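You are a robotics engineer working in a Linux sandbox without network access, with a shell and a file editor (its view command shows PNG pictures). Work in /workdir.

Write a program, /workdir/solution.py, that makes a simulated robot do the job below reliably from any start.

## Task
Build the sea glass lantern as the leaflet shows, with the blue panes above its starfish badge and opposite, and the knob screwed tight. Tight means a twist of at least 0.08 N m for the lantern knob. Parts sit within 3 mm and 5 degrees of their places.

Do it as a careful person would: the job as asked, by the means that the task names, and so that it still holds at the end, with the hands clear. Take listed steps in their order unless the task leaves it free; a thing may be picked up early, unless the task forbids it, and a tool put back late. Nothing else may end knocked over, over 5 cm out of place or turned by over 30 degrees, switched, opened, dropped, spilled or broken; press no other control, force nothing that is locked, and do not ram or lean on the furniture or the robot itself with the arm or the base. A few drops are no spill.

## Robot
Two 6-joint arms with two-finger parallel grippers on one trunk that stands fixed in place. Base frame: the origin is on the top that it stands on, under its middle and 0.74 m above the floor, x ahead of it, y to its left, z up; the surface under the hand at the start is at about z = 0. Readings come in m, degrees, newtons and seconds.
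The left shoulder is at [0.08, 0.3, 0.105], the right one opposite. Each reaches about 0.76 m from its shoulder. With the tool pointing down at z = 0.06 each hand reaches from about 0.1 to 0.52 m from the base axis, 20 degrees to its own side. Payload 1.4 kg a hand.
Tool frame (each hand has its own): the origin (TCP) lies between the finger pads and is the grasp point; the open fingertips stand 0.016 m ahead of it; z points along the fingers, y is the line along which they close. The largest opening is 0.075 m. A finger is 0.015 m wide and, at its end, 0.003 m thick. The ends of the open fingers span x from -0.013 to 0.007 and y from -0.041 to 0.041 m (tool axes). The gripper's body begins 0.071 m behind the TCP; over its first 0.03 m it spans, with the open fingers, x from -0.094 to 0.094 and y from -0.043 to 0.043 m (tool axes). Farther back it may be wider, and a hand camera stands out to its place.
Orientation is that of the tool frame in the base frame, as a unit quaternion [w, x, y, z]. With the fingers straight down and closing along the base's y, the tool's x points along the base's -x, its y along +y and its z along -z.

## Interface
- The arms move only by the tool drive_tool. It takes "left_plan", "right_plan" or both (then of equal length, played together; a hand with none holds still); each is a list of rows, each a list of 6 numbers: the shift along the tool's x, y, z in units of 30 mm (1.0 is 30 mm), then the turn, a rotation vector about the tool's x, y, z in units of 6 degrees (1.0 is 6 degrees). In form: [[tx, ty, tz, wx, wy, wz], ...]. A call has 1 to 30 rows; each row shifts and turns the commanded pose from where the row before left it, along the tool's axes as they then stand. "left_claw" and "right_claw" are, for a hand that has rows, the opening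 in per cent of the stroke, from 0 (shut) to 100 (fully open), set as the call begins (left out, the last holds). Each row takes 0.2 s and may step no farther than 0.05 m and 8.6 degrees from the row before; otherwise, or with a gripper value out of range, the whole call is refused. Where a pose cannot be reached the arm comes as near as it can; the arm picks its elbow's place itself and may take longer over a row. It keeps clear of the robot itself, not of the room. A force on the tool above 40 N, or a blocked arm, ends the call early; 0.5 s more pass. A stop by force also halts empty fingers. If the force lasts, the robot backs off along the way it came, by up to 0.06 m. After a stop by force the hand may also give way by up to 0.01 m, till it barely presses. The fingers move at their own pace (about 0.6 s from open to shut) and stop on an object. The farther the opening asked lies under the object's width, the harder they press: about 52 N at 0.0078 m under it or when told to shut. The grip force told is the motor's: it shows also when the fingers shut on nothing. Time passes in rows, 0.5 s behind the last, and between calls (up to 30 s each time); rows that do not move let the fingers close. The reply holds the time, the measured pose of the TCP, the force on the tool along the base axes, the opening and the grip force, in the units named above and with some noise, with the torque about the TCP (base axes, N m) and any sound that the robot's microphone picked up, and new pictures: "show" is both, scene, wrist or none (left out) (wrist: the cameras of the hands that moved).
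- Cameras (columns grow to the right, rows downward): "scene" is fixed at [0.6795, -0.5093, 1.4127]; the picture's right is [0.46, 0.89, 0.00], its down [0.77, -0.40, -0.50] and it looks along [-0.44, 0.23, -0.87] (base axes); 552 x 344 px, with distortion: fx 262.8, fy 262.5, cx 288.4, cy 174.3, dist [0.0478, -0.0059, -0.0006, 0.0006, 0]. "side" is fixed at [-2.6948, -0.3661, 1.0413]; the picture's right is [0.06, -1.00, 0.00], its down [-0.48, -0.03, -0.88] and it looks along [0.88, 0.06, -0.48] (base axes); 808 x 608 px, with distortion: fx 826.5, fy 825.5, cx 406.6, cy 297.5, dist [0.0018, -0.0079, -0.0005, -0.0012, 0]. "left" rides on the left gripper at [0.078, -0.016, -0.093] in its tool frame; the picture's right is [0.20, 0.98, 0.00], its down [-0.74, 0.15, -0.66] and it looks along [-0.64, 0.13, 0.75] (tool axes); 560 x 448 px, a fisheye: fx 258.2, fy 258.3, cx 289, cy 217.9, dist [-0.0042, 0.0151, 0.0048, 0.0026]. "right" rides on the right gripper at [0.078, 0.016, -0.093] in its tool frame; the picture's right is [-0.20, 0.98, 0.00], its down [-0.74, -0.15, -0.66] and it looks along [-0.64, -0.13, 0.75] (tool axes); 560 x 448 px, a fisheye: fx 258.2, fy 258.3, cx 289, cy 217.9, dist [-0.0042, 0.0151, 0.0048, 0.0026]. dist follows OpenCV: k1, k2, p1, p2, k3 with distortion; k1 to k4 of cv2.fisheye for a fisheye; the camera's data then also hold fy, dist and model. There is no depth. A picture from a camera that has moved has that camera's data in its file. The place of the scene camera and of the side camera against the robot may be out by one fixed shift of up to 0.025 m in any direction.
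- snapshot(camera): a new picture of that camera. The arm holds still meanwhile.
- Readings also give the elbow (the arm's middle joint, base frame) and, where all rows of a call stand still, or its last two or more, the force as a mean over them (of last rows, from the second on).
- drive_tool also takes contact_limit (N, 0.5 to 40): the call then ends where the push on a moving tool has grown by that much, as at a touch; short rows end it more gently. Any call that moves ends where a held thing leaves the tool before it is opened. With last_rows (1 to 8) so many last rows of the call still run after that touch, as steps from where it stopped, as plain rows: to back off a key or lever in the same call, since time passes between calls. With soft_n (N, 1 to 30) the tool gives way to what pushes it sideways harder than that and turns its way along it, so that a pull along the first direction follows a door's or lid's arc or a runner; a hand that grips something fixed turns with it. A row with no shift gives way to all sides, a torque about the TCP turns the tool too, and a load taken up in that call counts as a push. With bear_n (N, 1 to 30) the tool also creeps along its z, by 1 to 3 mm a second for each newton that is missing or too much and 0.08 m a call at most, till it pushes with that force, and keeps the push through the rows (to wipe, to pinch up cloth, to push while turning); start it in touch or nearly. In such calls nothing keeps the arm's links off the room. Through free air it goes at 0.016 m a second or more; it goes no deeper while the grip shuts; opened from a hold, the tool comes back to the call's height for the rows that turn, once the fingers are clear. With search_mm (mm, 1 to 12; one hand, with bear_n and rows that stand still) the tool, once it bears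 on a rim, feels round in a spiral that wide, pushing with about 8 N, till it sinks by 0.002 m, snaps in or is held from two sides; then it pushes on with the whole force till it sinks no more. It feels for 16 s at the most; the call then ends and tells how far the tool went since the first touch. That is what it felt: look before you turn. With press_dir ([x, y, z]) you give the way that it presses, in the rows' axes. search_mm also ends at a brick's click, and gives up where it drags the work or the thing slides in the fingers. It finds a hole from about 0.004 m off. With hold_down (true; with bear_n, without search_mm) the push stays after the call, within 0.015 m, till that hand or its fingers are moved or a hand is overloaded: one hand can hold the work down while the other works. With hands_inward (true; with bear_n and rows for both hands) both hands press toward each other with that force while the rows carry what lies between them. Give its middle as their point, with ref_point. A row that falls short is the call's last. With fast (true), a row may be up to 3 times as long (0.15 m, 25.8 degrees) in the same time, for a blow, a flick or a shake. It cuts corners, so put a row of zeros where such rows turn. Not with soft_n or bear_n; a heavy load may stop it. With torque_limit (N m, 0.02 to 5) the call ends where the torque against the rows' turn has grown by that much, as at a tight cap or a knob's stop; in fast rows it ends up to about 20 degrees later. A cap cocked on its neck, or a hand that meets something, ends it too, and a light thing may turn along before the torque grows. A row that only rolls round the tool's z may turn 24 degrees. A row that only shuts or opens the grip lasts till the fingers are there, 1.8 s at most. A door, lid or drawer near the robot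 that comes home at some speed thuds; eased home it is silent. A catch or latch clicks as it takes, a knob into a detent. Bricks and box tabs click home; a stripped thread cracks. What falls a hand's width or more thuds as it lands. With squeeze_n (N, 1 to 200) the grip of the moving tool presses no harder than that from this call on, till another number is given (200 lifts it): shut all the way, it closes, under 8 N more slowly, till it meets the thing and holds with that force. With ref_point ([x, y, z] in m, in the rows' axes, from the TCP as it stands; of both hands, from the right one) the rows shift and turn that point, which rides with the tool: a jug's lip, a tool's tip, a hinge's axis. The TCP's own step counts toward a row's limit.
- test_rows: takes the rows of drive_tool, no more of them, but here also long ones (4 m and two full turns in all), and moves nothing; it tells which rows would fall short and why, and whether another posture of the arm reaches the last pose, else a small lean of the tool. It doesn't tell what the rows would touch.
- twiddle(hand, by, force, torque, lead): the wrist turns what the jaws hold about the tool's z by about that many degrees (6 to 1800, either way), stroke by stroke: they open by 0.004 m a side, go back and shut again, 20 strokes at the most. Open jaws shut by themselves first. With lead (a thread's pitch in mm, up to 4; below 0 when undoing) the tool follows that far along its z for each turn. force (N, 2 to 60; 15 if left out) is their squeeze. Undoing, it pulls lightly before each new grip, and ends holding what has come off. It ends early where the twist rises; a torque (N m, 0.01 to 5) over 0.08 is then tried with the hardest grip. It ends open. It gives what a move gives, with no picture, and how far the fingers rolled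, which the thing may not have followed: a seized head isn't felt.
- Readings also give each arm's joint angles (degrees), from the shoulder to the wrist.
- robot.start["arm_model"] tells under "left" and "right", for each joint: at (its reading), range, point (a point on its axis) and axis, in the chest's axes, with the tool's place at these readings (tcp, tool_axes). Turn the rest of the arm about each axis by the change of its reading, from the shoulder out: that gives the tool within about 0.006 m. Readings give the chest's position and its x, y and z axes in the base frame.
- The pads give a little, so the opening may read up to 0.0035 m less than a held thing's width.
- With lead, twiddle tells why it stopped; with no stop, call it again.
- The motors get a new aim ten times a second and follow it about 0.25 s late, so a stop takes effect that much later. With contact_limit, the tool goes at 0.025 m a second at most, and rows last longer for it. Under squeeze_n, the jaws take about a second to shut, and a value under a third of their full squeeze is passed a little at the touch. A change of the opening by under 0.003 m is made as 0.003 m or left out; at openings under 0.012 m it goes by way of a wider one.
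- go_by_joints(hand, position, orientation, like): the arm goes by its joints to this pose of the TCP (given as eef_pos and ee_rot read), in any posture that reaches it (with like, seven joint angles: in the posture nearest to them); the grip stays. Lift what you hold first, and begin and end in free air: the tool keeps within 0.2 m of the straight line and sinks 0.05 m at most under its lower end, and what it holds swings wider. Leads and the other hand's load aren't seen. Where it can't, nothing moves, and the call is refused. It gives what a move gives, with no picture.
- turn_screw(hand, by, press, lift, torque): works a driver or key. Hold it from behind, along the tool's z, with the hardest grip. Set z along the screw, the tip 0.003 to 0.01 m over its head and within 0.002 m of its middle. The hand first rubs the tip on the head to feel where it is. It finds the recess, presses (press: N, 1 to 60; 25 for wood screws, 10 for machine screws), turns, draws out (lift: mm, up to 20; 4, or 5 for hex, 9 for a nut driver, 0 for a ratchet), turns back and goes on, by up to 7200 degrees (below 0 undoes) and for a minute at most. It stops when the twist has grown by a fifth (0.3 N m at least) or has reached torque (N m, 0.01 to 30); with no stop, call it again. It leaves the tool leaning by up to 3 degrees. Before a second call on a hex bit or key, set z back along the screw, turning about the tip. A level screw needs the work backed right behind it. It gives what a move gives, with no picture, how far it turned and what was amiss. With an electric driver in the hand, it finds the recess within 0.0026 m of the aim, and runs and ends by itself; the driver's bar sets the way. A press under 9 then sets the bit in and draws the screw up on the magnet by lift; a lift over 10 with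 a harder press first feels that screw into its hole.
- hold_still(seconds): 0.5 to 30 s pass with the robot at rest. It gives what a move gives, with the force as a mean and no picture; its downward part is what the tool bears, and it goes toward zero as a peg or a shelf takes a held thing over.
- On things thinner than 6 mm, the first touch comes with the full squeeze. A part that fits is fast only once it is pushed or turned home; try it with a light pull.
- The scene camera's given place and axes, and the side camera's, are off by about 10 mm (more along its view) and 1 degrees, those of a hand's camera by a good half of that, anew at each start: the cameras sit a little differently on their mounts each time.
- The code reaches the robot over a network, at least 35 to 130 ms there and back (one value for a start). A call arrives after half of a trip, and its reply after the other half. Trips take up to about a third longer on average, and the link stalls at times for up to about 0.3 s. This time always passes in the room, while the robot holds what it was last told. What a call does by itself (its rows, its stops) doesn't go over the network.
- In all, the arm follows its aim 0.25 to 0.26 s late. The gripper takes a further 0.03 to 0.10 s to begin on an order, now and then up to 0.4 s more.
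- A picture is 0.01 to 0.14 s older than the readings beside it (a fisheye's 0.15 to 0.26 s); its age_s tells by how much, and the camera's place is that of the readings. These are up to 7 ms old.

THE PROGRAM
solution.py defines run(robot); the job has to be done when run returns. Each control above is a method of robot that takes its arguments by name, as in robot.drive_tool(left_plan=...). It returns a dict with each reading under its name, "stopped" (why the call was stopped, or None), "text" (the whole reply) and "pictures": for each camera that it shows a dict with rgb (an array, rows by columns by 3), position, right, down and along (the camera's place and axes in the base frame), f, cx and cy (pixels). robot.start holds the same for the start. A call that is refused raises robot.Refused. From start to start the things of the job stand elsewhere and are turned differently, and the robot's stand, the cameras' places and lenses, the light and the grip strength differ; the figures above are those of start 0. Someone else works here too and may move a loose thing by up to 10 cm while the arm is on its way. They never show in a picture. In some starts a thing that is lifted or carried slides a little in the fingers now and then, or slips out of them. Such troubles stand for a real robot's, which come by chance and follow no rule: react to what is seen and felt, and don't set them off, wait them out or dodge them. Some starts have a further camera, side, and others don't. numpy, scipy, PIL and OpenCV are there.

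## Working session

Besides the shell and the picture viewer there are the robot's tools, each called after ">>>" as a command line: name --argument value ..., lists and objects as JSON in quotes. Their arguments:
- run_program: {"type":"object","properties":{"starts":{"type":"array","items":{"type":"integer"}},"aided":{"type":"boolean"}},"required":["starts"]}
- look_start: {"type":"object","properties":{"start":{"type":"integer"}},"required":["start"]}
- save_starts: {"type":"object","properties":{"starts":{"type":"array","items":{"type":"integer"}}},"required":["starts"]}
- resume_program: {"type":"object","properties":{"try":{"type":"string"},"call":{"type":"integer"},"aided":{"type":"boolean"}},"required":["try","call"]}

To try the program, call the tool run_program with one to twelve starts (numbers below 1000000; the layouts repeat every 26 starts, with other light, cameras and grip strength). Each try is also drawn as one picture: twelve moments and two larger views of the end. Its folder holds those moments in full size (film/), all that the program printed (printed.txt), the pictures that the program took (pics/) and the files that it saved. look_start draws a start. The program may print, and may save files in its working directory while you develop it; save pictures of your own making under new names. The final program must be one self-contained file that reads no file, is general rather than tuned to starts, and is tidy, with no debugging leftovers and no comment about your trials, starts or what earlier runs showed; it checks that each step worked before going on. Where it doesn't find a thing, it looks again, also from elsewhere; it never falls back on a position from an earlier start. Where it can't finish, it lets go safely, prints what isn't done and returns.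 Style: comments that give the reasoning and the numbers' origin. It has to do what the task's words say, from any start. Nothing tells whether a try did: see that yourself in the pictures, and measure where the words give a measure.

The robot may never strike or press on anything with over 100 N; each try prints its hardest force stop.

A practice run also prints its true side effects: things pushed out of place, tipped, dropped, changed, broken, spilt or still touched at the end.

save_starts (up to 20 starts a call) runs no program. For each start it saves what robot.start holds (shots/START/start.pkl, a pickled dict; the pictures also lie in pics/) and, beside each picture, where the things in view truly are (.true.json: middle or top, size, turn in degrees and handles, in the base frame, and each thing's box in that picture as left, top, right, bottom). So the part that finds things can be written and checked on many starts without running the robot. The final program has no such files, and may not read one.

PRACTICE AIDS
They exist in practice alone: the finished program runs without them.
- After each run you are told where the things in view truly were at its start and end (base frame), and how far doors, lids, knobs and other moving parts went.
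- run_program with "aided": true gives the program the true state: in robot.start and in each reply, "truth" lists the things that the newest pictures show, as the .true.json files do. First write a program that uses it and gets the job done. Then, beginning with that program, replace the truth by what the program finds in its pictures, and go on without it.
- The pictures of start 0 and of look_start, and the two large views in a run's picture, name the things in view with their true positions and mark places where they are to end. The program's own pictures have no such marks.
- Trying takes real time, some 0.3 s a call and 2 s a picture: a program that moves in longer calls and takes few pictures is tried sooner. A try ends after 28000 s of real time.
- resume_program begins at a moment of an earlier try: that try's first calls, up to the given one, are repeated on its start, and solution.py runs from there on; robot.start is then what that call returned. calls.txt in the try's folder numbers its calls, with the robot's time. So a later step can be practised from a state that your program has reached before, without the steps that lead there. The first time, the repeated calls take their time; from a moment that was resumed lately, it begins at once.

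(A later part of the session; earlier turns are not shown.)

```bash
cd /workdir; wc -l src/*.py exp/*.py; cat build.py
```

```text
    91 src/a_geom.py
   171 src/b_shape.py
    37 src/base0.py
    89 src/c_view.py
   184 src/d_parts.py
    23 src/e1.py
    42 src/e2.py
    27 src/e3.py
    13 src/e4.py
    90 src/e_belief.py
   130 src/f_chain.py
   108 src/g_fit.py
   172 src/h_search.py
   207 src/i_world.py
   139 src/j_plan.py
   179 src/k_arm.py
   115 src/l_kit.py
    80 src/m_grip.py
    32 src/mov0.py
   162 src/n_job.py
    68 src/z_debug.py
    41 exp/x1.py
    53 exp/x2.py
    20 exp/x3.py
    17 exp/x4.py
    49 exp/x5.py
    59 exp/x6.py
    34 exp/x7.py
  2432 total
"""build.py [final|extra.py ...]: joins src/[a-y]_*.py into solution.py"""
import glob,sys,re
text=''.join(open(f).read() for f in sorted(glob.glob('/workdir/src/[a-y]_*.py')))
if sys.argv[1:]==['final']:
    text=''.join(l for l in text.splitlines(True) if not re.match(r'\s*debug(_\w+)?\(',l))
else:
    text+=open('/workdir/src/z_debug.py').read()+''.join('\n\n'+open(f).read() for f in sys.argv[1:])
compile(text,'solution.py','exec')
open('/workdir/solution.py','w').write(text)
print(len(text.splitlines()),'lines')
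```

```bash
cd /workdir; cat src/a_geom.py src/b_shape.py src/c_view.py src/d_parts.py
```

```text
from functools import cached_property, lru_cache

import cv2
import numpy as np
from scipy.linalg import block_diag
from scipy.sparse.csgraph import dijkstra
from scipy.spatial import ConvexHull
from scipy.spatial.transform import Rotation

MM = 0.001
DEG = np.pi / 180
EX, EY, EZ = np.eye(3)


# ----------------------------------------------------------------------------------------------
# Poses. A pose is a 4 x 4 matrix; a twist is (shift, rotation vector).
# ----------------------------------------------------------------------------------------------

def rot(vector):
    return cv2.Rodrigues(np.asarray(vector, float))[0]


def rotvec(R):
    return Rotation.from_matrix(R).as_rotvec()


def pose(position=(0, 0, 0), R=None):
    T = np.eye(4)
    T[:3, 3] = position
    if R is not None:
        T[:3, :3] = R
    return T


def shift(x=0.0, y=0.0, z=0.0):
    return pose((x, y, z))


def spin(degrees, axis=EZ):
    return pose(R=rot(np.asarray(axis) * degrees * DEG))


def inv(T):
    return pose(-T[:3, :3].T @ T[:3, 3], T[:3, :3].T)


def apply(T, points):
    """Points under one pose, or under each of a stack of poses."""
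    moved = np.asarray(points, T.dtype) @ np.swapaxes(T[..., :3, :3], -1, -2)
    return moved + (T[..., None, :3, 3] if np.ndim(points) > 1 else T[..., :3, 3])


def from_twist(twist):
    return pose(twist[:3], rot(twist[3:]))


def to_twist(T):
    return np.r_[T[:3, 3], rotvec(T[:3, :3])]


def adjoint(T):
    """Carries a twist from T's own axes into the axes that T is given in."""
    A = np.zeros((6, 6))
    A[:3, :3] = A[3:, 3:] = T[:3, :3]
    A[:3, 3:] = np.cross(T[:3, 3], T[:3, :3].T).T
    return A


def unit(v):
    v = np.asarray(v, float)
    return v / (np.linalg.norm(v, axis=-1, keepdims=True) + 1e-12)


def wrap(degrees, period=360.0):
    return (degrees + period / 2) % period - period / 2


def heading(v):
    return np.arctan2(v[1], v[0]) / DEG


def angle_between(a, b):
    return np.arccos(np.clip(unit(a) @ unit(b), -1, 1)) / DEG


def blend(A, B, share):
    """The pose that lies this share of the way from A to B."""
    turn = rotvec(B[:3, :3] @ A[:3, :3].T)
    return pose(A[:3, 3] + share * (B[:3, 3] - A[:3, 3]), rot(share * turn) @ A[:3, :3])




# ----------------------------------------------------------------------------------------------
# Shapes: convex solids (for hiding and for collisions) and edges (to be matched in pictures).
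# ----------------------------------------------------------------------------------------------

CORNERS = ((1, 1), (-1, 1), (-1, -1), (1, -1))


class Shape:
    """Built from measures in mm, kept in m. `dark` is the side of an edge known to be darker."""

    def __init__(self, paint="pale", period=90, tilts=(0,), rough=1):
        self.paint = paint              # the colour of the solids added next
        self.period = period            # the turn about z after which it looks the same; 0: round
        self.tilts = tilts              # the turns about x at which it can rest on a table
        self.rough = rough              # how much less exact than usual its measures are
        self.solids = []                # (convex hull, colour)
        self.mantles = []               # round walls, whose outline depends on the view
        self.points, self.tangents, self.dark = (np.zeros((0, 3)) for _ in range(3))
        self.line = np.zeros(0, int)    # which edge each point belongs to
        self.lines = 0
        self.blunt = []                 # the edges that show only where they bound the shape

    def solid(self, corners):
        self.solids.append((ConvexHull(np.array(corners, float) * MM), self.paint))

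    def block(self, x, y, z):
        self.solid([(a, b, c) for a in x for b in y for c in z])

    def drum(self, *rims):
        """A convex round solid through rims given as (radius, z)."""
        a = np.arange(16) * np.pi / 8
        self.solid([(r * np.cos(t), r * np.sin(t), z) for r, z in rims for t in a])

    def tube(self, inner, outer, z):
        for k in range(8):
            a = (k + np.array([0, 0.5, 1])) * np.pi / 4
            wall = [(outer, t) for t in a] + [(inner / np.cos(np.pi / 8), t) for t in a[::2]]
            self.solid([(r * np.cos(t), r * np.sin(t), h) for r, t in wall for h in z])

    def _add(self, points, tangents, dark):
        self.points = np.vstack([self.points, points * MM])
        self.tangents = np.vstack([self.tangents, np.broadcast_to(unit(tangents), points.shape)])
        self.dark = np.vstack([self.dark, np.broadcast_to(dark, points.shape)])
        self.line = np.r_[self.line, np.full(len(points), self.lines)]
        self.lines += 1

    def edge(self, a, b, count, dark=(0, 0, 0)):
        a, b = np.array(a, float), np.array(b, float)
        share = (np.arange(count) + 1.0) / (count + 1)
        self._add(a + share[:, None] * (b - a), b - a, np.array(dark, float))

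    def square(self, half, z, count, at=(0, 0), dark=0):
        """The four sides of a level square; dark is +1 for darker inside, -1 for outside."""
        for k in range(4):
            out, side = rot(EZ * k * np.pi / 2)[:, :2].T
            middle = np.array([*at, z]) + half * out
            self.edge(middle - half * side, middle + half * side, count, -dark * out)

    def rectangle(self, x, y, z):
        for k in (0, 1):
            self.edge((x[0], y[k], z), (x[1], y[k], z), int(x[1] - x[0]) // 12 + 1)
            self.edge((x[k], y[0], z), (x[k], y[1], z), int(y[1] - y[0]) // 12 + 1)

    def uprights(self, half, z, count):
        for x, y in CORNERS:
            self.edge((x * half, y * half, z[0]), (x * half, y * half, z[1]), count)

    def circle(self, radius, z, count, dark=0):
        for a in np.split(np.arange(count) * 2 * np.pi / count, 4):
            out = np.c_[np.cos(a), np.sin(a), 0 * a]
            self._add(radius * out + z * EZ, np.cross(EZ, out), -dark * out)

    def shoulder(self, radius, z, count):
        self.circle(radius, z, count)
        self.blunt += range(self.lines - 4, self.lines)

    def mantle(self, low, high, count):
        """The wall between two rims, each (radius, z)."""
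        self.mantles.append((np.array(low) * MM, np.array(high) * MM, count))

    def include(self, other, T):
        """Adds another shape's solids and straight edges, at pose T."""
        self.solids += [(ConvexHull(apply(T, hull.points)), paint) for hull, paint in other.solids]
        for k in range(other.lines):
            on = other.line == k
            self._add(apply(T, other.points[on]) / MM, other.tangents[on] @ T[:3, :3].T,
                      other.dark[on] @ T[:3, :3].T)

    def finish(self):
        """Packs the solids' planes into arrays, padded with planes that cut nothing."""
        planes = [np.unique(hull.equations.round(7), axis=0) for hull, _ in self.solids]
        self.normals = np.zeros((len(planes), max(map(len, planes)), 3), np.float32)
        self.offsets = np.ones(self.normals.shape[:2], np.float32)
        for k, own in enumerate(planes):
            self.normals[k, :len(own)], self.offsets[k, :len(own)] = own[:, :3], -own[:, 3]
        self.corners = np.vstack([hull.points for hull, _ in self.solids])
        self.low, self.high = self.corners.min(0), self.corners.max(0)
        self.middle = (self.low + self.high) / 2
        self.radius = np.linalg.norm(self.corners - self.middle, axis=1).max()
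        self.loose = self.radius < 0.1      # a part, not the base, a board or the leaflet
        return self

    @cached_property
    def skin(self):
        """Points strewn evenly over the surface, with their normals and colours."""
        triangles = np.vstack([hull.points[hull.simplices] for hull, _ in self.solids])
        normals = np.vstack([hull.equations[:, :3] for hull, _ in self.solids])
        paints = np.concatenate([[list(COLOURS).index(paint)] * hull.nsimplex
                                 for hull, paint in self.solids])
        sides = triangles[:, 1:] - triangles[:, :1]
        area = np.linalg.norm(np.cross(sides[:, 0], sides[:, 1]), axis=1)
        random = np.random.default_rng(0)
        k = random.choice(len(area), 3000, p=area / area.sum())
        points = (random.dirichlet((1, 1, 1), len(k))[:, None] @ triangles[k])[:, 0]
        bare = self.distance(points + 0.2 * MM * normals[k]) > 0
        return points[bare], normals[k][bare], paints[k][bare]

    @cached_property
    def cloud(self):
        """Corners and surface points some 6 mm apart, to be tested against other shapes."""
        points = np.vstack([self.corners, self.points, self.skin[0]])
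        return points[np.unique(np.floor(points / (6 * MM)), axis=0, return_index=True)[1]]

    def resting(self, yaw, tilt):
        """The pose in which it lies on the plane z = 0, with its middle over the origin."""
        T = spin(yaw) @ spin(tilt, EX)
        return shift(*-apply(T, self.middle)[:2], -apply(T, self.corners)[:, 2].min()) @ T

    def edges(self, eye):
        """Points, tangents, dark sides and edge numbers, with the outlines as seen from eye."""
        parts = [(self.points, self.tangents, self.dark, self.line)]
        for k, ((r0, z0), (r1, z1), count) in enumerate(self.mantles):
            # The line of sight grazes a cone where it lies in the cone's tangent plane.
            reach = (r0 + (r1 - r0) * (eye[2] - z0) / (z1 - z0)) / (np.hypot(*eye[:2]) + 1e-9)
            for side in (0, 1) if abs(reach) < 0.9 else ():
                a = np.arctan2(eye[1], eye[0]) + (2 * side - 1) * np.arccos(reach)
                out = np.array([np.cos(a), np.sin(a), 0])
                low, high = r0 * out + z0 * EZ, r1 * out + z1 * EZ
                points = low + np.outer((np.arange(count) + 1.0) / (count + 1), high - low)
                parts.append((points, np.tile(unit(high - low), (count, 1)), points * 0,
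                              np.full(count, self.lines + 2 * k + side)))
        return [np.concatenate(column) for column in zip(*parts)]

    def shows(self, eye, points, line):
        """Which of its own edge points can be made out from eye."""
        behind = points + np.isin(line, self.blunt)[:, None] * 3 * MM * unit(points - eye)
        return ~self.hides(eye, behind, -0.15 * MM)

    def hides(self, eye, points, grow):
        """Which points lie behind or in the shape, grown by `grow`, as seen from eye."""
        rays = points - eye
        share = np.clip(rays @ (self.middle - eye) / (rays * rays).sum(1), 0, 1)
        miss = np.linalg.norm(eye + share[:, None] * rays - self.middle, axis=1)
        near = np.flatnonzero(miss < self.radius + 2 * abs(grow))
        hidden = np.zeros(len(points), bool)
        if len(near):
            room = (self.offsets + grow - self.normals @ eye).astype(np.float32)[..., None]
            slope = self.normals @ rays[near].T.astype(np.float32)
            slope[slope == 0] = 1e-12
            cut = room / slope
            enter = np.maximum(np.where(slope < 0, cut, 0).max(1), 0)
            leave = np.minimum(np.where(slope > 0, cut, 1).min(1), 1)
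            hidden[near] = (enter < leave).any(0)
        return hidden

    def distance(self, points):
        """A lower bound of each point's distance from the shape; below zero inside."""
        gaps = self.normals @ points.T.astype(np.float32) - self.offsets[..., None]
        return gaps.max(1).min(0)
# ----------------------------------------------------------------------------------------------
# Pictures of a hand's fisheye camera.
# ----------------------------------------------------------------------------------------------

# Each colour's mean and spread in warmth, (R - B) / max, and in greenness, (G - (R + B) / 2) / max,
# in a picture balanced so that the lantern base's top is white.
COLOURS = {
    "pale": [(0.0, 0.09, 0.0, 0.04)],
    "cream": [(0.11, 0.08, 0.02, 0.035)],
    "slate": [(-0.12, 0.16, 0.0, 0.04)],
    "wood": [(0.28, 0.07, 0.03, 0.025)],
    "brass": [(0.72, 0.2, 0.09, 0.07), (0.33, 0.12, 0.135, 0.04)],      # dull, and shining
    "flame": [(0.48, 0.12, 0.04, 0.04)],
    "teal": [(-0.3, 0.1, 0.135, 0.05)],
    "blue": [(-0.5, 0.25, -0.03, 0.06)],
    "green": [(0.05, 0.12, 0.33, 0.15)],
}
COLOURS["glass"] = COLOURS["blue"] + COLOURS["green"]


class Picture:
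    def __init__(self, data):
        self.focal = np.array([data["f"], data.get("fy", data["f"])])
        self.centre = np.array([data["cx"], data["cy"]])
        self.dist = np.array(data["dist"], float)
        self.rgb = np.asarray(data["rgb"], np.float32)[..., :3]
        # Edges are sought in brightness and two colour differences. Shading and wood grain
        # hardly show in the latter, so they count a little more.
        mix = np.array([[0.3, 0.5, 0.2], [0.9, -0.9, 0], [0.45, 0.45, -0.9]], np.float32)
        self.channels = self.rgb @ mix.T
        rows, columns = np.indices(self.rgb.shape[:2])
        lit = cv2.blur(self.rgb.max(2), (3, 3)) > 12
        rim = np.hypot(columns - self.centre[0], rows - self.centre[1]) > 0.95 * self.focal[0]
        self.valid = cv2.erode((lit | ~rim).astype(np.uint8), np.ones((7, 7), np.uint8),
                               borderValue=0, borderType=cv2.BORDER_CONSTANT)

    def colours(self, white):
        """How well each pixel agrees with each of the colours, from 0 to 1."""
        r, g, b = np.moveaxis(cv2.GaussianBlur(self.rgb, (0, 0), 0.8) / np.float32(white), 2, 0)
        top = np.maximum(np.maximum(r, g), b) + 1e-3
        warm, green = (r - b) / top, (g - (r + b) / 2) / top
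        return np.stack([np.max([np.exp(-0.5 * (((warm - w) / dw) ** 2 + ((green - n) / dn) ** 2) ** 2 / 3)
                                 for w, dw, n, dn in kinds], 0) for kinds in COLOURS.values()], 2)

    def project(self, X):
        """Pixels of points given in the camera's axes."""
        r = np.hypot(X[..., 0], X[..., 1]) + 1e-12
        t = np.minimum(np.arctan2(r, X[..., 2]), 1.6)
        t2, k = t * t, self.dist
        scale = t * (1 + t2 * (k[0] + t2 * (k[1] + t2 * (k[2] + t2 * k[3])))) / r
        return self.centre + self.focal * X[..., :2] * scale[..., None]

    def rays(self, pixels):
        xy = (np.asarray(pixels, float) - self.centre) / self.focal
        d = np.linalg.norm(xy, axis=-1) + 1e-12
        t, k = d, self.dist
        for _ in range(8):
            t2 = t * t
            t = d / (1 + t2 * (k[0] + t2 * (k[1] + t2 * (k[2] + t2 * k[3]))))
        return np.concatenate([xy * (np.sin(t) / d)[..., None], np.cos(t)[..., None]], -1)

    def at(self, image, pixels):
        """The image's values at the nearest pixels; zero outside."""
        x, y = np.rint(pixels[..., 0]).astype(int), np.rint(pixels[..., 1]).astype(int)
        inside = (x >= 0) & (y >= 0) & (x < image.shape[1]) & (y < image.shape[0])
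        values = image[np.where(inside, y, 0), np.where(inside, x, 0)]
        values[~inside] = 0
        return values

    def peaks(self, pixels, normals, dark, reach):
        """The sharpest steps within `reach` pixels across each edge point: their offsets and
        their strengths (0 to 1). A step of the wrong sense counts as none."""
        across = np.arange(-2 * reach - 3, 2 * reach + 4) / 2
        total = 0
        for along in (-1.2, 0, 1.2):
            spots = (pixels + along * normals[:, ::-1] * (1, -1))[:, None] \
                + across[:, None] * normals[:, None]
            total = total + cv2.remap(self.channels, spots.astype(np.float32), None,
                                      cv2.INTER_CUBIC, borderMode=cv2.BORDER_REPLICATE)
        kernel = np.array([[-0.5, -1.5, -2, 0, 2, 1.5, 0.5]], np.float32) / 19.5
        change = cv2.filter2D(total, -1, kernel)[:, 3:-3]           # grey levels per pixel
        size = np.where(change[..., 0] * dark[:, None] > 0, 0, np.linalg.norm(change, axis=2))
        before, top, after = size[:, :-2], size[:, 1:-1], size[:, 2:]
        where = across[4:-4] + 0.25 * (before - after) / np.minimum(before - 2 * top + after, -1e-6)
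        # Grain gives steps of about 1.5; a plain edge gives 5 to 40.
        strength = ((top > before) & (top >= after)) * np.clip((top - 1.5) / (top + 5), 0, 1)
        best = np.argsort(-strength, 1)[:, :2 + reach // 3]
        return (np.take_along_axis(a, best, 1).astype(np.float32)
                for a in (where.clip(-reach, reach), strength))


# ----------------------------------------------------------------------------------------------
# The kit's parts and the hand, in mm as measured in close pictures. Each part's origin is the
# middle of its underside.
# ----------------------------------------------------------------------------------------------

STROKE = 75 * MM    # the fingers' largest opening
PITCH = 48          # of the posts, from the lantern's middle
DECK = 32           # the base's top
CAP = 51            # the top of the roof's cap, on which the knob comes to sit
BOARD = 8           # the boards' thickness
SLOTS = (-84, -28, 28, 84)
POST_RACKS = [((75, 114), (-104, 104), 24)]
PANE_RACKS = [((-105, -45), (y - 6, y + 6), 22) for y in SLOTS]
POST_SEATS = [shift(96 * MM, y * MM, BOARD * MM) for y in SLOTS]
PANE_SEATS = [shift(-74.5 * MM, y * MM, BOARD * MM) for y in SLOTS]


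def base_shape():
    s = Shape("slate")
    s.block((-75, 75), (-75, 75), (0, 13))
    s.paint = "pale"
    s.block((-68, 68), (-68, 68), (13, DECK))
    s.paint = "brass"
    s.tube(26, 28.7, (DECK, 38))
    s.square(75, 13, 20)
    s.square(75, 0, 10)
    s.square(68, DECK, 24)
    s.square(68, 13, 14, dark=-1)
    for x, y in CORNERS:
        s.square(9.15, DECK, 4, (x * PITCH, y * PITCH), dark=1)
    s.circle(26, 38, 24)
    s.circle(28.7, 38, 24)
    s.circle(26, DECK, 24, dark=-1)
    s.circle(28.7, DECK, 24, dark=1)
    return s.finish()


def board_shape(racks, load=None, seats=()):
    s = Shape("wood", 360, rough=4)
    s.block((-130, 130), (-120, 120), (0, BOARD))
    s.rectangle((-130, 130), (-120, 120), BOARD)
    s.rectangle((-130, 130), (-120, 120), 0)
    for x, y, top in racks:
        s.block(x, y, (BOARD, top))
        s.rectangle(x, y, top)
    for seat in seats:
        s.include(load, seat)
    return s.finish()


def post_shape():
    s = Shape("cream", 90, (0, 90))
    s.block((-9, 9), (-9, 9), (0, 112.4))
    s.drum((4, 112.4), (4, 116), (1.5, 122.5))
    s.uprights(9, (0, 112.4), 16)
    for k in range(4):
        out, side = rot(EZ * k * np.pi / 2)[:, :2].T
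        s.edge(9 * out - 9 * side, 9 * out + 9 * side, 4)
        s.edge(9 * out - 2.2 * side + 18.4 * EZ, 9 * out + 2.2 * side + 18.4 * EZ, 2, dark=EZ)
        for e in (-1, 1):
            groove = 9 * out + 2.2 * e * side
            s.edge(groove + 18 * EZ, groove + 104 * EZ, 12, dark=-e * side)
            s.edge(9 * out + 4 * e * side + 112.4 * EZ, 9 * (out + e * side) + 112.4 * EZ, 2)
    s.mantle((4, 112.4), (4, 117), 3)
    return s.finish()


def pane_shape(colour):
    s = Shape(colour, 180, (0, 90))
    s.block((-42.5, 42.5), (-2, 2), (0, 94))
    for y in (-2, 2):
        for z in (0, 94):
            s.edge((-42.5, y, z), (42.5, y, z), 14)
        for x in (-42.5, 42.5):
            s.edge((x, y, 0), (x, y, 94), 14)
    return s.finish()


def frame_shape():
    s = Shape()
    for e in (-1, 1):
        s.block((-60, 60), (36 * e, 60 * e), (0, 10))
        s.block((36 * e, 60 * e), (-36, 36), (0, 10))
    for z in (0, 10):
        s.square(60, z, 18)
        s.square(36, z, 12)
    s.uprights(60, (0, 10), 2)
    for x, y in CORNERS:
        s.square(4.6, 10, 2, (x * PITCH, y * PITCH), dark=1)
    return s.finish()


def roof_shape():
    s = Shape("teal")
    s.solid([(x * r, y * r, z) for x, y in CORNERS for r, z in ((64, 8), (64, 11), (19.1, 31.6))])
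    s.block((-35, 35), (-35, 35), (0, 8))
    s.block((-17.9, 17.9), (-17.9, 17.9), (31.6, CAP))
    s.paint = "brass"
    s.drum((2.7, CAP), (2.7, 59.5), (1.5, 61))
    s.square(64, 11, 20)
    s.square(17.9, CAP, 8)
    s.square(17.9, 31.6, 8)
    s.uprights(17.9, (31.6, CAP), 4)
    for x, y in CORNERS:
        s.edge((64 * x, 64 * y, 11), (19.1 * x, 19.1 * y, 31.6), 10)
    s.mantle((2.7, CAP), (2.7, 59.5), 4)
    s.shoulder(1.5, 61, 12)
    return s.finish()


def holder_shape():
    s = Shape("brass", 0, (0, 90, 180))
    s.tube(20.3, 25, (0, 22))
    s.drum((25, 0), (25, 3))
    s.circle(25, 22, 40)
    s.circle(20.3, 22, 32)
    s.circle(25, 0, 32)
    s.circle(20.3, 3, 24)
    s.mantle((25, 0), (25, 22), 6)
    return s.finish()


def candle_shape():
    s = Shape("cream", 0, (0, 90))
    s.drum((19, 0), (19, 41))
    s.paint = "flame"
    s.drum((2, 41), (4, 48), (1, 58))
    s.circle(19, 41, 32)
    s.circle(19, 0, 32)
    s.mantle((19, 0), (19, 41), 10)
    return s.finish()


def knob_shape():
    s = Shape("brass", 0, (0, 92, 146, 180))
    collar, body = [(10.85, 0), (10.85, 9.85)], [(13.75, 12), (13.75, 25.4), (5.9, 30.55)]
    s.drum(*collar)
    s.paint = "pale"
    s.drum((11, 9.85), *body)
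    s.circle(*collar[0], 32)
    s.circle(11, 9.85, 32, dark=-1)
    for rim in body:
        s.shoulder(*rim, 28)
    s.mantle(*collar, 4)
    s.mantle(*body[:2], 5)
    s.mantle(*body[1:], 3)
    return s.finish()


def leaflet_shape(w=210, d=150, h=265):
    """The sheet leans back from its lower edge, on a stand."""
    s = Shape("pale", 360, rough=25)
    s.solid([(x, y, z) for x in (-w, w) for y, z in ((0, 0), (d, h), (193, 0))])
    s.edge((-w, 0, 0), (w, 0, 0), 30)
    s.edge((-w, d, h), (w, d, h), 20)
    for x in (-w, w):
        s.edge((x, 0, 0), (x, d, h), 24)
    return s.finish()


@lru_cache(None)
def hand_shape(opening):
    """Fingers and gripper body in the tool's axes; the opening in mm."""
    s = Shape()
    for side in (-1, 1):
        def at(x, y, z):
            return x, side * (y + opening / 2), z
        tip, kink, knee = at(6.6, 2.85, 15.8), at(6.6, 7.63, -11.2), at(6.6, 23.07, -48.3)
        front, root = at(6.6, -0.73, 15.8), at(6.6, 3.9, -60)
        back, heel = at(-3.75, -0.73, 15.8), at(-48.7, 2.4, -32)
        waist = [kink, at(6.6, 0.9, -11.2), at(-29.1, 1, -11.2)]
        s.solid([tip, front, back, at(-3.75, 2.85, 15.8)] + waist)
        s.solid(waist + [knee, heel, root, at(6.6, 23, -63), at(-48.7, 20, -63), at(-48.7, 4, -63)])
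        s.solid([heel] + [at(x, y, z) for x in (-48.7, -100) for y in (4, 20) for z in (-45, -63)])
        s.edge(tip, kink, 8, dark=-side * EY)
        s.edge(kink, knee, 12, dark=-side * EY)
        s.edge(tip, front, 2, dark=-EZ)
        s.edge(back, heel, 12, dark=EX)
        s.edge(front, root, 14)
    s.block((-100, 7), (-47, 47), (-90, -62))
    s.block((-71, -17), (-27, 27), (-190, -90))
    return s.finish()
```

```bash
cd /workdir; cat src/e_belief.py src/f_chain.py src/g_fit.py
```

```text
# ----------------------------------------------------------------------------------------------
# What is believed: one Kalman filter over the arm's faults and the poses of all things.
# ----------------------------------------------------------------------------------------------

def spread(shift_mm, turn_deg):
    """The covariance of a twist, from standard deviations (one, or one for each axis)."""
    sigma = np.r_[np.ones(3) * shift_mm * MM, np.ones(3) * turn_deg * DEG]
    return np.diag(sigma ** 2)


class Belief:
    def __init__(self):
        self.cov = np.zeros((0, 0))
        self.members = []

    def add(self, member, cov):
        self.members.append(member)
        self.cov = block_diag(self.cov, cov)
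        return slice(len(self.cov) - len(cov), len(self.cov))

    def relation(self, frame, thing):
        """The thing's pose in a frame (None: the table's), and how the state bears on it."""
        if frame is None:
            return thing.pose(), thing.gain()
        T = inv(frame.pose()) @ thing.pose()
        return T, thing.gain() - adjoint(inv(T)) @ frame.gain()

    def learn(self, gain, info, pull):
        """Takes in a measurement of gain @ state, given in information form."""
        PH = self.cov @ gain.T
        K = PH @ np.linalg.inv(np.eye(len(info)) + info @ gain @ PH)
        step = K @ pull
        self.cov -= K @ info @ PH.T
        self.cov = (self.cov + self.cov.T) / 2
        for member in self.members:
            member.nudge(step[member.slot])


class Thing:
    """A pose that rides on a parent (None: the table), with a shape."""

    def __init__(self, belief, name, shape, parent=None, local=np.eye(4), cov=np.zeros((6, 6))):
        self.belief, self.name, self.shape = belief, name, shape
        self.parent, self.local = parent, local
        self.slot = belief.add(self, cov)

    def nudge(self, step):
        self.local = self.local @ from_twist(step)

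    def pose(self):
        return self.local if self.parent is None else self.parent.pose() @ self.local

    def gain(self):
        if self.parent is None:
            H = np.zeros((6, len(self.belief.cov)))
        else:
            H = adjoint(inv(self.local)) @ self.parent.gain()
        H[:, self.slot] += np.eye(6)
        return H

    def put(self, parent, local, cov):
        """Forgets where the thing was."""
        self.parent, self.local = parent, local
        self.belief.cov[self.slot, :] = self.belief.cov[:, self.slot] = 0
        self.loosen(cov)

    def loosen(self, cov):
        self.belief.cov[self.slot, self.slot] += cov

    def turn(self, T):
        """Takes other axes for a thing that looks the same in them."""
        self.local, A, P = self.local @ T, adjoint(inv(T)), self.belief.cov
        P[self.slot, :] = A @ P[self.slot, :]
        P[:, self.slot] = P[:, self.slot] @ A.T

    def hand_over(self, parent):
        """Lets the thing ride on another parent from now on."""
        self.local, H = self.belief.relation(parent, self)
        self.parent = parent
        P = self.belief.cov
        P[self.slot, :] = H @ P
        P[:, self.slot] = P @ H.T

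    def confine(self, frame, local, cov):
        """Learns that the thing lies at `local` in a frame, within cov."""
        T, H = self.belief.relation(frame, self)
        info = np.linalg.inv(cov)
        self.belief.learn(H, info, info @ to_twist(inv(T) @ local))


# ----------------------------------------------------------------------------------------------
# The arm's chain. "Read" joint angles are the motors'; "true" ones include the arm's faults.
# ----------------------------------------------------------------------------------------------

def reading_pose(reply, hand):
    w, x, y, z = reply[hand + "_ee_rot"]
    return pose(reply[hand + "_eef_pos"], Rotation.from_quat([x, y, z, w]).as_matrix())


class Chain:
    def __init__(self, start, hand):
        model, chest = start["arm_model"][hand], np.array(start["chest position"])
        self.hand = hand
        self.used = [k for k, (low, high) in enumerate(model["range"]) if high > low]
        self.zero, self.limits, axes, points = (np.array(model[key], float)[self.used]
                                                for key in ("at", "range", "axis", "point"))
        self.axes, self.points = unit(axes), points + chest
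        self.tool = pose(model["tcp"] + chest,
                         Rotation.from_matrix(np.transpose(model["tool_axes"])).as_matrix())
        self.screws = np.zeros((6, 4, 4))
        self.screws[:, :3, :3] = np.cross(np.eye(3), self.axes[:, None])
        self.screws[:, :3, 3] = np.cross(self.points, self.axes)

    def links(self, q, mount=np.eye(4)):
        """For joint angles (..., 6): the tool's pose, and each joint's point and axis."""
        a = ((q - self.zero) * DEG)[..., None, None]
        T = np.eye(4) + np.sin(a) * self.screws + (1 - np.cos(a)) * (self.screws @ self.screws)
        T[..., 0, :, :] = mount @ T[..., 0, :, :]
        for k in range(1, 6):
            T[..., k, :, :] = T[..., k - 1, :, :] @ T[..., k, :, :]
        points = (T[..., :3, :3] @ self.points[..., None])[..., 0] + T[..., :3, 3]
        return T[..., 5, :, :] @ self.tool, points, (T[..., :3, :3] @ self.axes[..., None])[..., 0]

    def jacobian(self, q, mount=np.eye(4)):
        """The tool's pose, and its shift and turn along the table's axes per degree."""
        T, points, axes = self.links(q, mount)
        J = np.concatenate([np.cross(axes, T[..., None, :3, 3] - points), axes], -1)
        return T, np.swapaxes(J, -1, -2) * DEG

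    def solve(self, targets, q, mount=np.eye(4), limits=None):
        """Joint angles for a stack of poses, from a first guess, and which poses were reached."""
        low, high = (self.limits if limits is None else limits).T
        q = np.broadcast_to(q, (len(targets), 6)).copy()
        scale = np.array([1, 1, 1, 0.2, 0.2, 0.2])      # a turn counts by the hand's length
        active = np.arange(len(q))
        for _ in range(25):
            T, J = self.jacobian(q[active], mount)
            turn = targets[active, :3, :3] @ np.swapaxes(T[:, :3, :3], 1, 2)
            miss = np.c_[targets[active, :3, 3] - T[:, :3, 3], rotvec(turn)] * scale
            far = np.abs(miss).max(1) > 0.02 * MM
            active, miss, J = active[far], miss[far], J[far] * scale[:, None]
            if not len(active):
                break
            Jt = np.swapaxes(J, 1, 2)
            step = np.linalg.solve(Jt @ J + 1e-9 * np.eye(6), Jt @ miss[..., None])[..., 0]
            step *= 25 / np.maximum(np.abs(step).max(1, keepdims=True), 25)
            q[active] = np.clip(q[active] + step, low, high)
        return q, ~np.isin(np.arange(len(q)), active)

    def read(self, reply):
        """The joint angles, sharpened by the tool's pose, which is told with finer digits."""
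        q = np.array(reply[self.hand + "_joint angles"])[self.used]
        T, J = self.jacobian(q)
        told = reading_pose(reply, self.hand)
        miss = np.r_[told[:3, 3] - T[:3, 3], rotvec(told[:3, :3] @ T[:3, :3].T)]
        W = np.linalg.inv(spread(0.1, 0.05))
        return q + np.linalg.solve(J.T @ W @ J + np.eye(6) / 0.05 ** 2, J.T @ W @ miss)


class Tool:
    """The tool's true frame. Its unknowns: the twist of the arm's mount; for each joint an offset,
    a scale error and a sag under gravity; and a rest that changes as the joints move (play)."""
    PLAY = np.array([0.1, 0.1, 0.12, 0.15, 0.15, 0.15])     # degrees

    def __init__(self, belief, chain, q):
        self.belief, self.chain, self.q = belief, chain, q
        self.mount, self.faults = np.eye(4), np.zeros(24)
        self.foot = pose(chain.points[0])
        sigma = np.r_[[1.8] * 6, [0.3] * 6, 0, 0.1, 0.12, 0.4, 0.4, 0, self.PLAY]
        self.slot = belief.add(self, block_diag(spread(3, 0.7), np.diag(sigma ** 2)))
        self.known = None

    def nudge(self, step):
        self.mount = self.mount @ self.foot @ from_twist(step[:6]) @ inv(self.foot)
        self.faults = self.faults + step[6:]
        self.known = None

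    def terms(self, q):
        """What each of a joint's four faults is multiplied with: (..., 4, 6)."""
        T, points, axes = self.chain.links(q)
        # Rough masses: 1 kg at the elbow, 0.6 kg at the wrist, 1.1 kg in the hand.
        masses = [(1.0, points[..., 2, :], 2), (0.6, points[..., 3, :], 3),
                  (1.1, apply(T, (-0.044, 0, -0.12)), 6)]
        torque = sum(9.8 * m * np.cross(axes, at[..., None, :] - points)[..., 2] * (np.arange(6) < n)
                     for m, at, n in masses)
        one = np.ones_like(torque)
        return np.stack([one, (q - self.chain.zero) * DEG, -torque, one], -2)

    def bend(self, q):
        """True minus read joint angles."""
        return (self.terms(q) * self.faults.reshape(4, 6)).sum(-2)

    def stand_at(self, q):
        """The joints now read q. The play is forgotten over some 15 degrees of travel."""
        keep = np.exp(-np.abs(q - self.q) / 15 - np.abs(q - self.q).max() / 60)
        play = slice(self.slot.stop - 6, self.slot.stop)
        P = self.belief.cov
        P[play, :] *= keep[:, None]
        P[:, play] *= keep
        P[play, play] += np.diag((1 - keep ** 2) * self.PLAY ** 2)
        self.faults[-6:] *= keep
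        self.q, self.known = q, None

    def pose_at(self, q):
        return self.chain.links(q + self.bend(q), self.mount)[0]

    def pose(self):
        if self.known is None:
            self.known = self.pose_at(self.q)
        return self.known

    def gain(self):
        T, J = self.chain.jacobian(self.q + self.bend(self.q), self.mount)
        J = block_diag(T[:3, :3].T, T[:3, :3].T) @ J
        H = np.zeros((6, len(self.belief.cov)))
        H[:, self.slot] = np.hstack([adjoint(inv(T) @ self.mount @ self.foot)]
                                    + [J * term for term in self.terms(self.q)])
        return H


# ----------------------------------------------------------------------------------------------
# Fitting a shape's edges to a picture.
# ----------------------------------------------------------------------------------------------

class Outline:
    """The edge points of a shape that a picture shows, with the shape at pose T in the camera's
    axes and `others` (shape, pose) standing in the way."""

    def __init__(self, picture, shape, T, others):
        eye = inv(T)[:3, 3]
        points, tangents, dark, line = shape.edges(eye)
        X = apply(T, points)
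        keep = np.flatnonzero(picture.at(picture.valid, picture.project(X)))
        keep = keep[shape.shows(eye, points[keep], line[keep])]
        for other, place in others:
            if len(keep):
                back = inv(place)
                keep = keep[~other.hides(back[:3, 3], apply(back, X[keep]), 0.4 * MM)]
        pixels = picture.project(X[keep])
        # Pixels per metre along each of the shape's axes.
        slope = np.stack([picture.project(X[keep] + 1e-6 * T[:3, k]) - pixels
                          for k in range(3)], 2) / 1e-6
        along = (slope @ tangents[keep, :, None])[..., 0]
        scale = picture.focal[0] / np.linalg.norm(X[keep], axis=1)
        sideways = np.linalg.norm(along, axis=1) > 0.3 * scale      # not seen end on
        keep, slope, along = keep[sideways], slope[sideways], unit(along[sideways])
        self.points, self.tangents, self.line = points[keep], tangents[keep], line[keep]
        self.pixels, self.normals = pixels[sideways], np.c_[-along[:, 1], along[:, 0]]
        across = (self.normals[:, None] @ slope)[:, 0]
        self.dark = np.sign((across * dark[keep]).sum(1))
        self.slope = np.c_[across, np.cross(self.points, across)]     # pixels per twist
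        # The points of one edge share their errors, so a long edge counts as a few points.
        self.weight = (3 / np.maximum(np.bincount(self.line)[self.line], 3)) ** 0.7
        # Two edges side by side blur into one, which lies at neither's place.
        apart = self.pixels[:, None] - self.pixels
        self.crowded = ((self.line[:, None] != self.line)
                        & (np.abs(self.normals @ self.normals.T) > 0.95)
                        & (np.abs(apart @ self.normals[..., None])[..., 0] < 3)
                        & (np.abs(apart @ along[..., None])[..., 0] < 7)).any(1)
        self.blur = np.hypot(np.where(self.crowded, 1.1, 0.5), 0.2 * MM * scale[sideways])


def align(A, peaks, strength, weight, blur, starts, rounds):
    """Finds the step u, a priori normal with unit spread, that brings the edge points (moved by
    A @ u pixels) onto peaks. All starts are drawn toward their nearest peaks, each round with
    less added blur and fewer starts left."""
    u = starts
    for extra, count in rounds:
        width = np.hypot(blur, extra).astype(np.float32)
        miss = (peaks - (u @ A.T).astype(np.float32)[..., None]) / width[:, None]
        like = strength * np.exp(-0.5 * np.minimum(miss * miss, 50))
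        score = np.log(1 + like.max(2) / 0.1) @ weight - 0.5 * (u * u).sum(1)
        best = np.argsort(-score)[:count]
        like = like[best]
        total = like.sum(2) + 1e-12
        aim = (like * peaks).sum(2) / total
        w = weight * total / (total + 0.1) * np.minimum(total * 3, 1) / width ** 2
        info = (A.T * w[:, None]) @ A
        pull = (w * aim) @ A
        u = np.linalg.solve(info + np.eye(6), pull[..., None])[..., 0]
    return u[0], score[best[0]], w[0], aim[0], total[0]


class Fit:
    """The pose near `expected` (covariance cov) at which the shape's edges match the picture.
    match: the share of edge points found; score: the evidence for this pose."""

    def __init__(self, picture, shape, expected, cov, others):
        values, vectors = np.linalg.eigh(cov)
        root = vectors * np.sqrt(np.maximum(values, 0))
        random = np.random.default_rng(0)
        self.shape, self.pose = shape, expected
        self.match = self.score = self.seen = 0.0
        u, share, last = np.zeros(6), 1.0, False
        while True:
            outline = Outline(picture, shape, self.pose, others)
            if len(outline.pixels) < 6:
                return
            A = outline.slope @ root
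            doubt = share * np.percentile(np.linalg.norm(A, axis=1), 80)        # pixels
            peaks, strength = picture.peaks(outline.pixels, outline.normals, outline.dark,
                                            int(np.clip(3 * doubt + 2, 4, 30)))
            starts = u + share * 1.3 * random.normal(size=(int(min(100 * doubt, 700)) + 1, 6))
            starts[0] = u
            rounds = [(doubt / 2, 40), (doubt / 3, 30), (doubt / 5, 15), (doubt / 8, 8),
                      (doubt / 16, 3), (doubt / 16, 1)]
            u, score, w, aim, found = align(A, peaks + (A @ u).astype(np.float32)[:, None], strength,
                                            outline.weight, outline.blur, starts, rounds)
            self.pose = expected @ from_twist(root @ u)
            if last:
                break
            last = doubt < 4
            share *= 0 if last else 0.3
        self.outline, self.step, self.score = outline, root @ u, score
        self.misses = np.where(found > 0.02, aim - A @ u, np.nan)
        self.seen = outline.weight.sum()
        self.match = np.minimum(found * 3, 1) @ outline.weight / self.seen
        self.info = (outline.slope.T * w) @ outline.slope
        self.pull = (w * aim) @ outline.slope

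    def teach(self, belief, gain):
        """Passes the fit on, allowing for faults of the shape, the lens and the linear model."""
        floor = spread(0.12 * self.shape.rough + 0.03 * np.linalg.norm(self.step[:3]) / MM,
                       0.08 * self.shape.rough + 0.03 * np.linalg.norm(self.step[3:]) / DEG)
        soften = np.linalg.inv(np.eye(6) + self.info @ floor)
        belief.learn(gain, soften @ self.info, soften @ self.pull)
```

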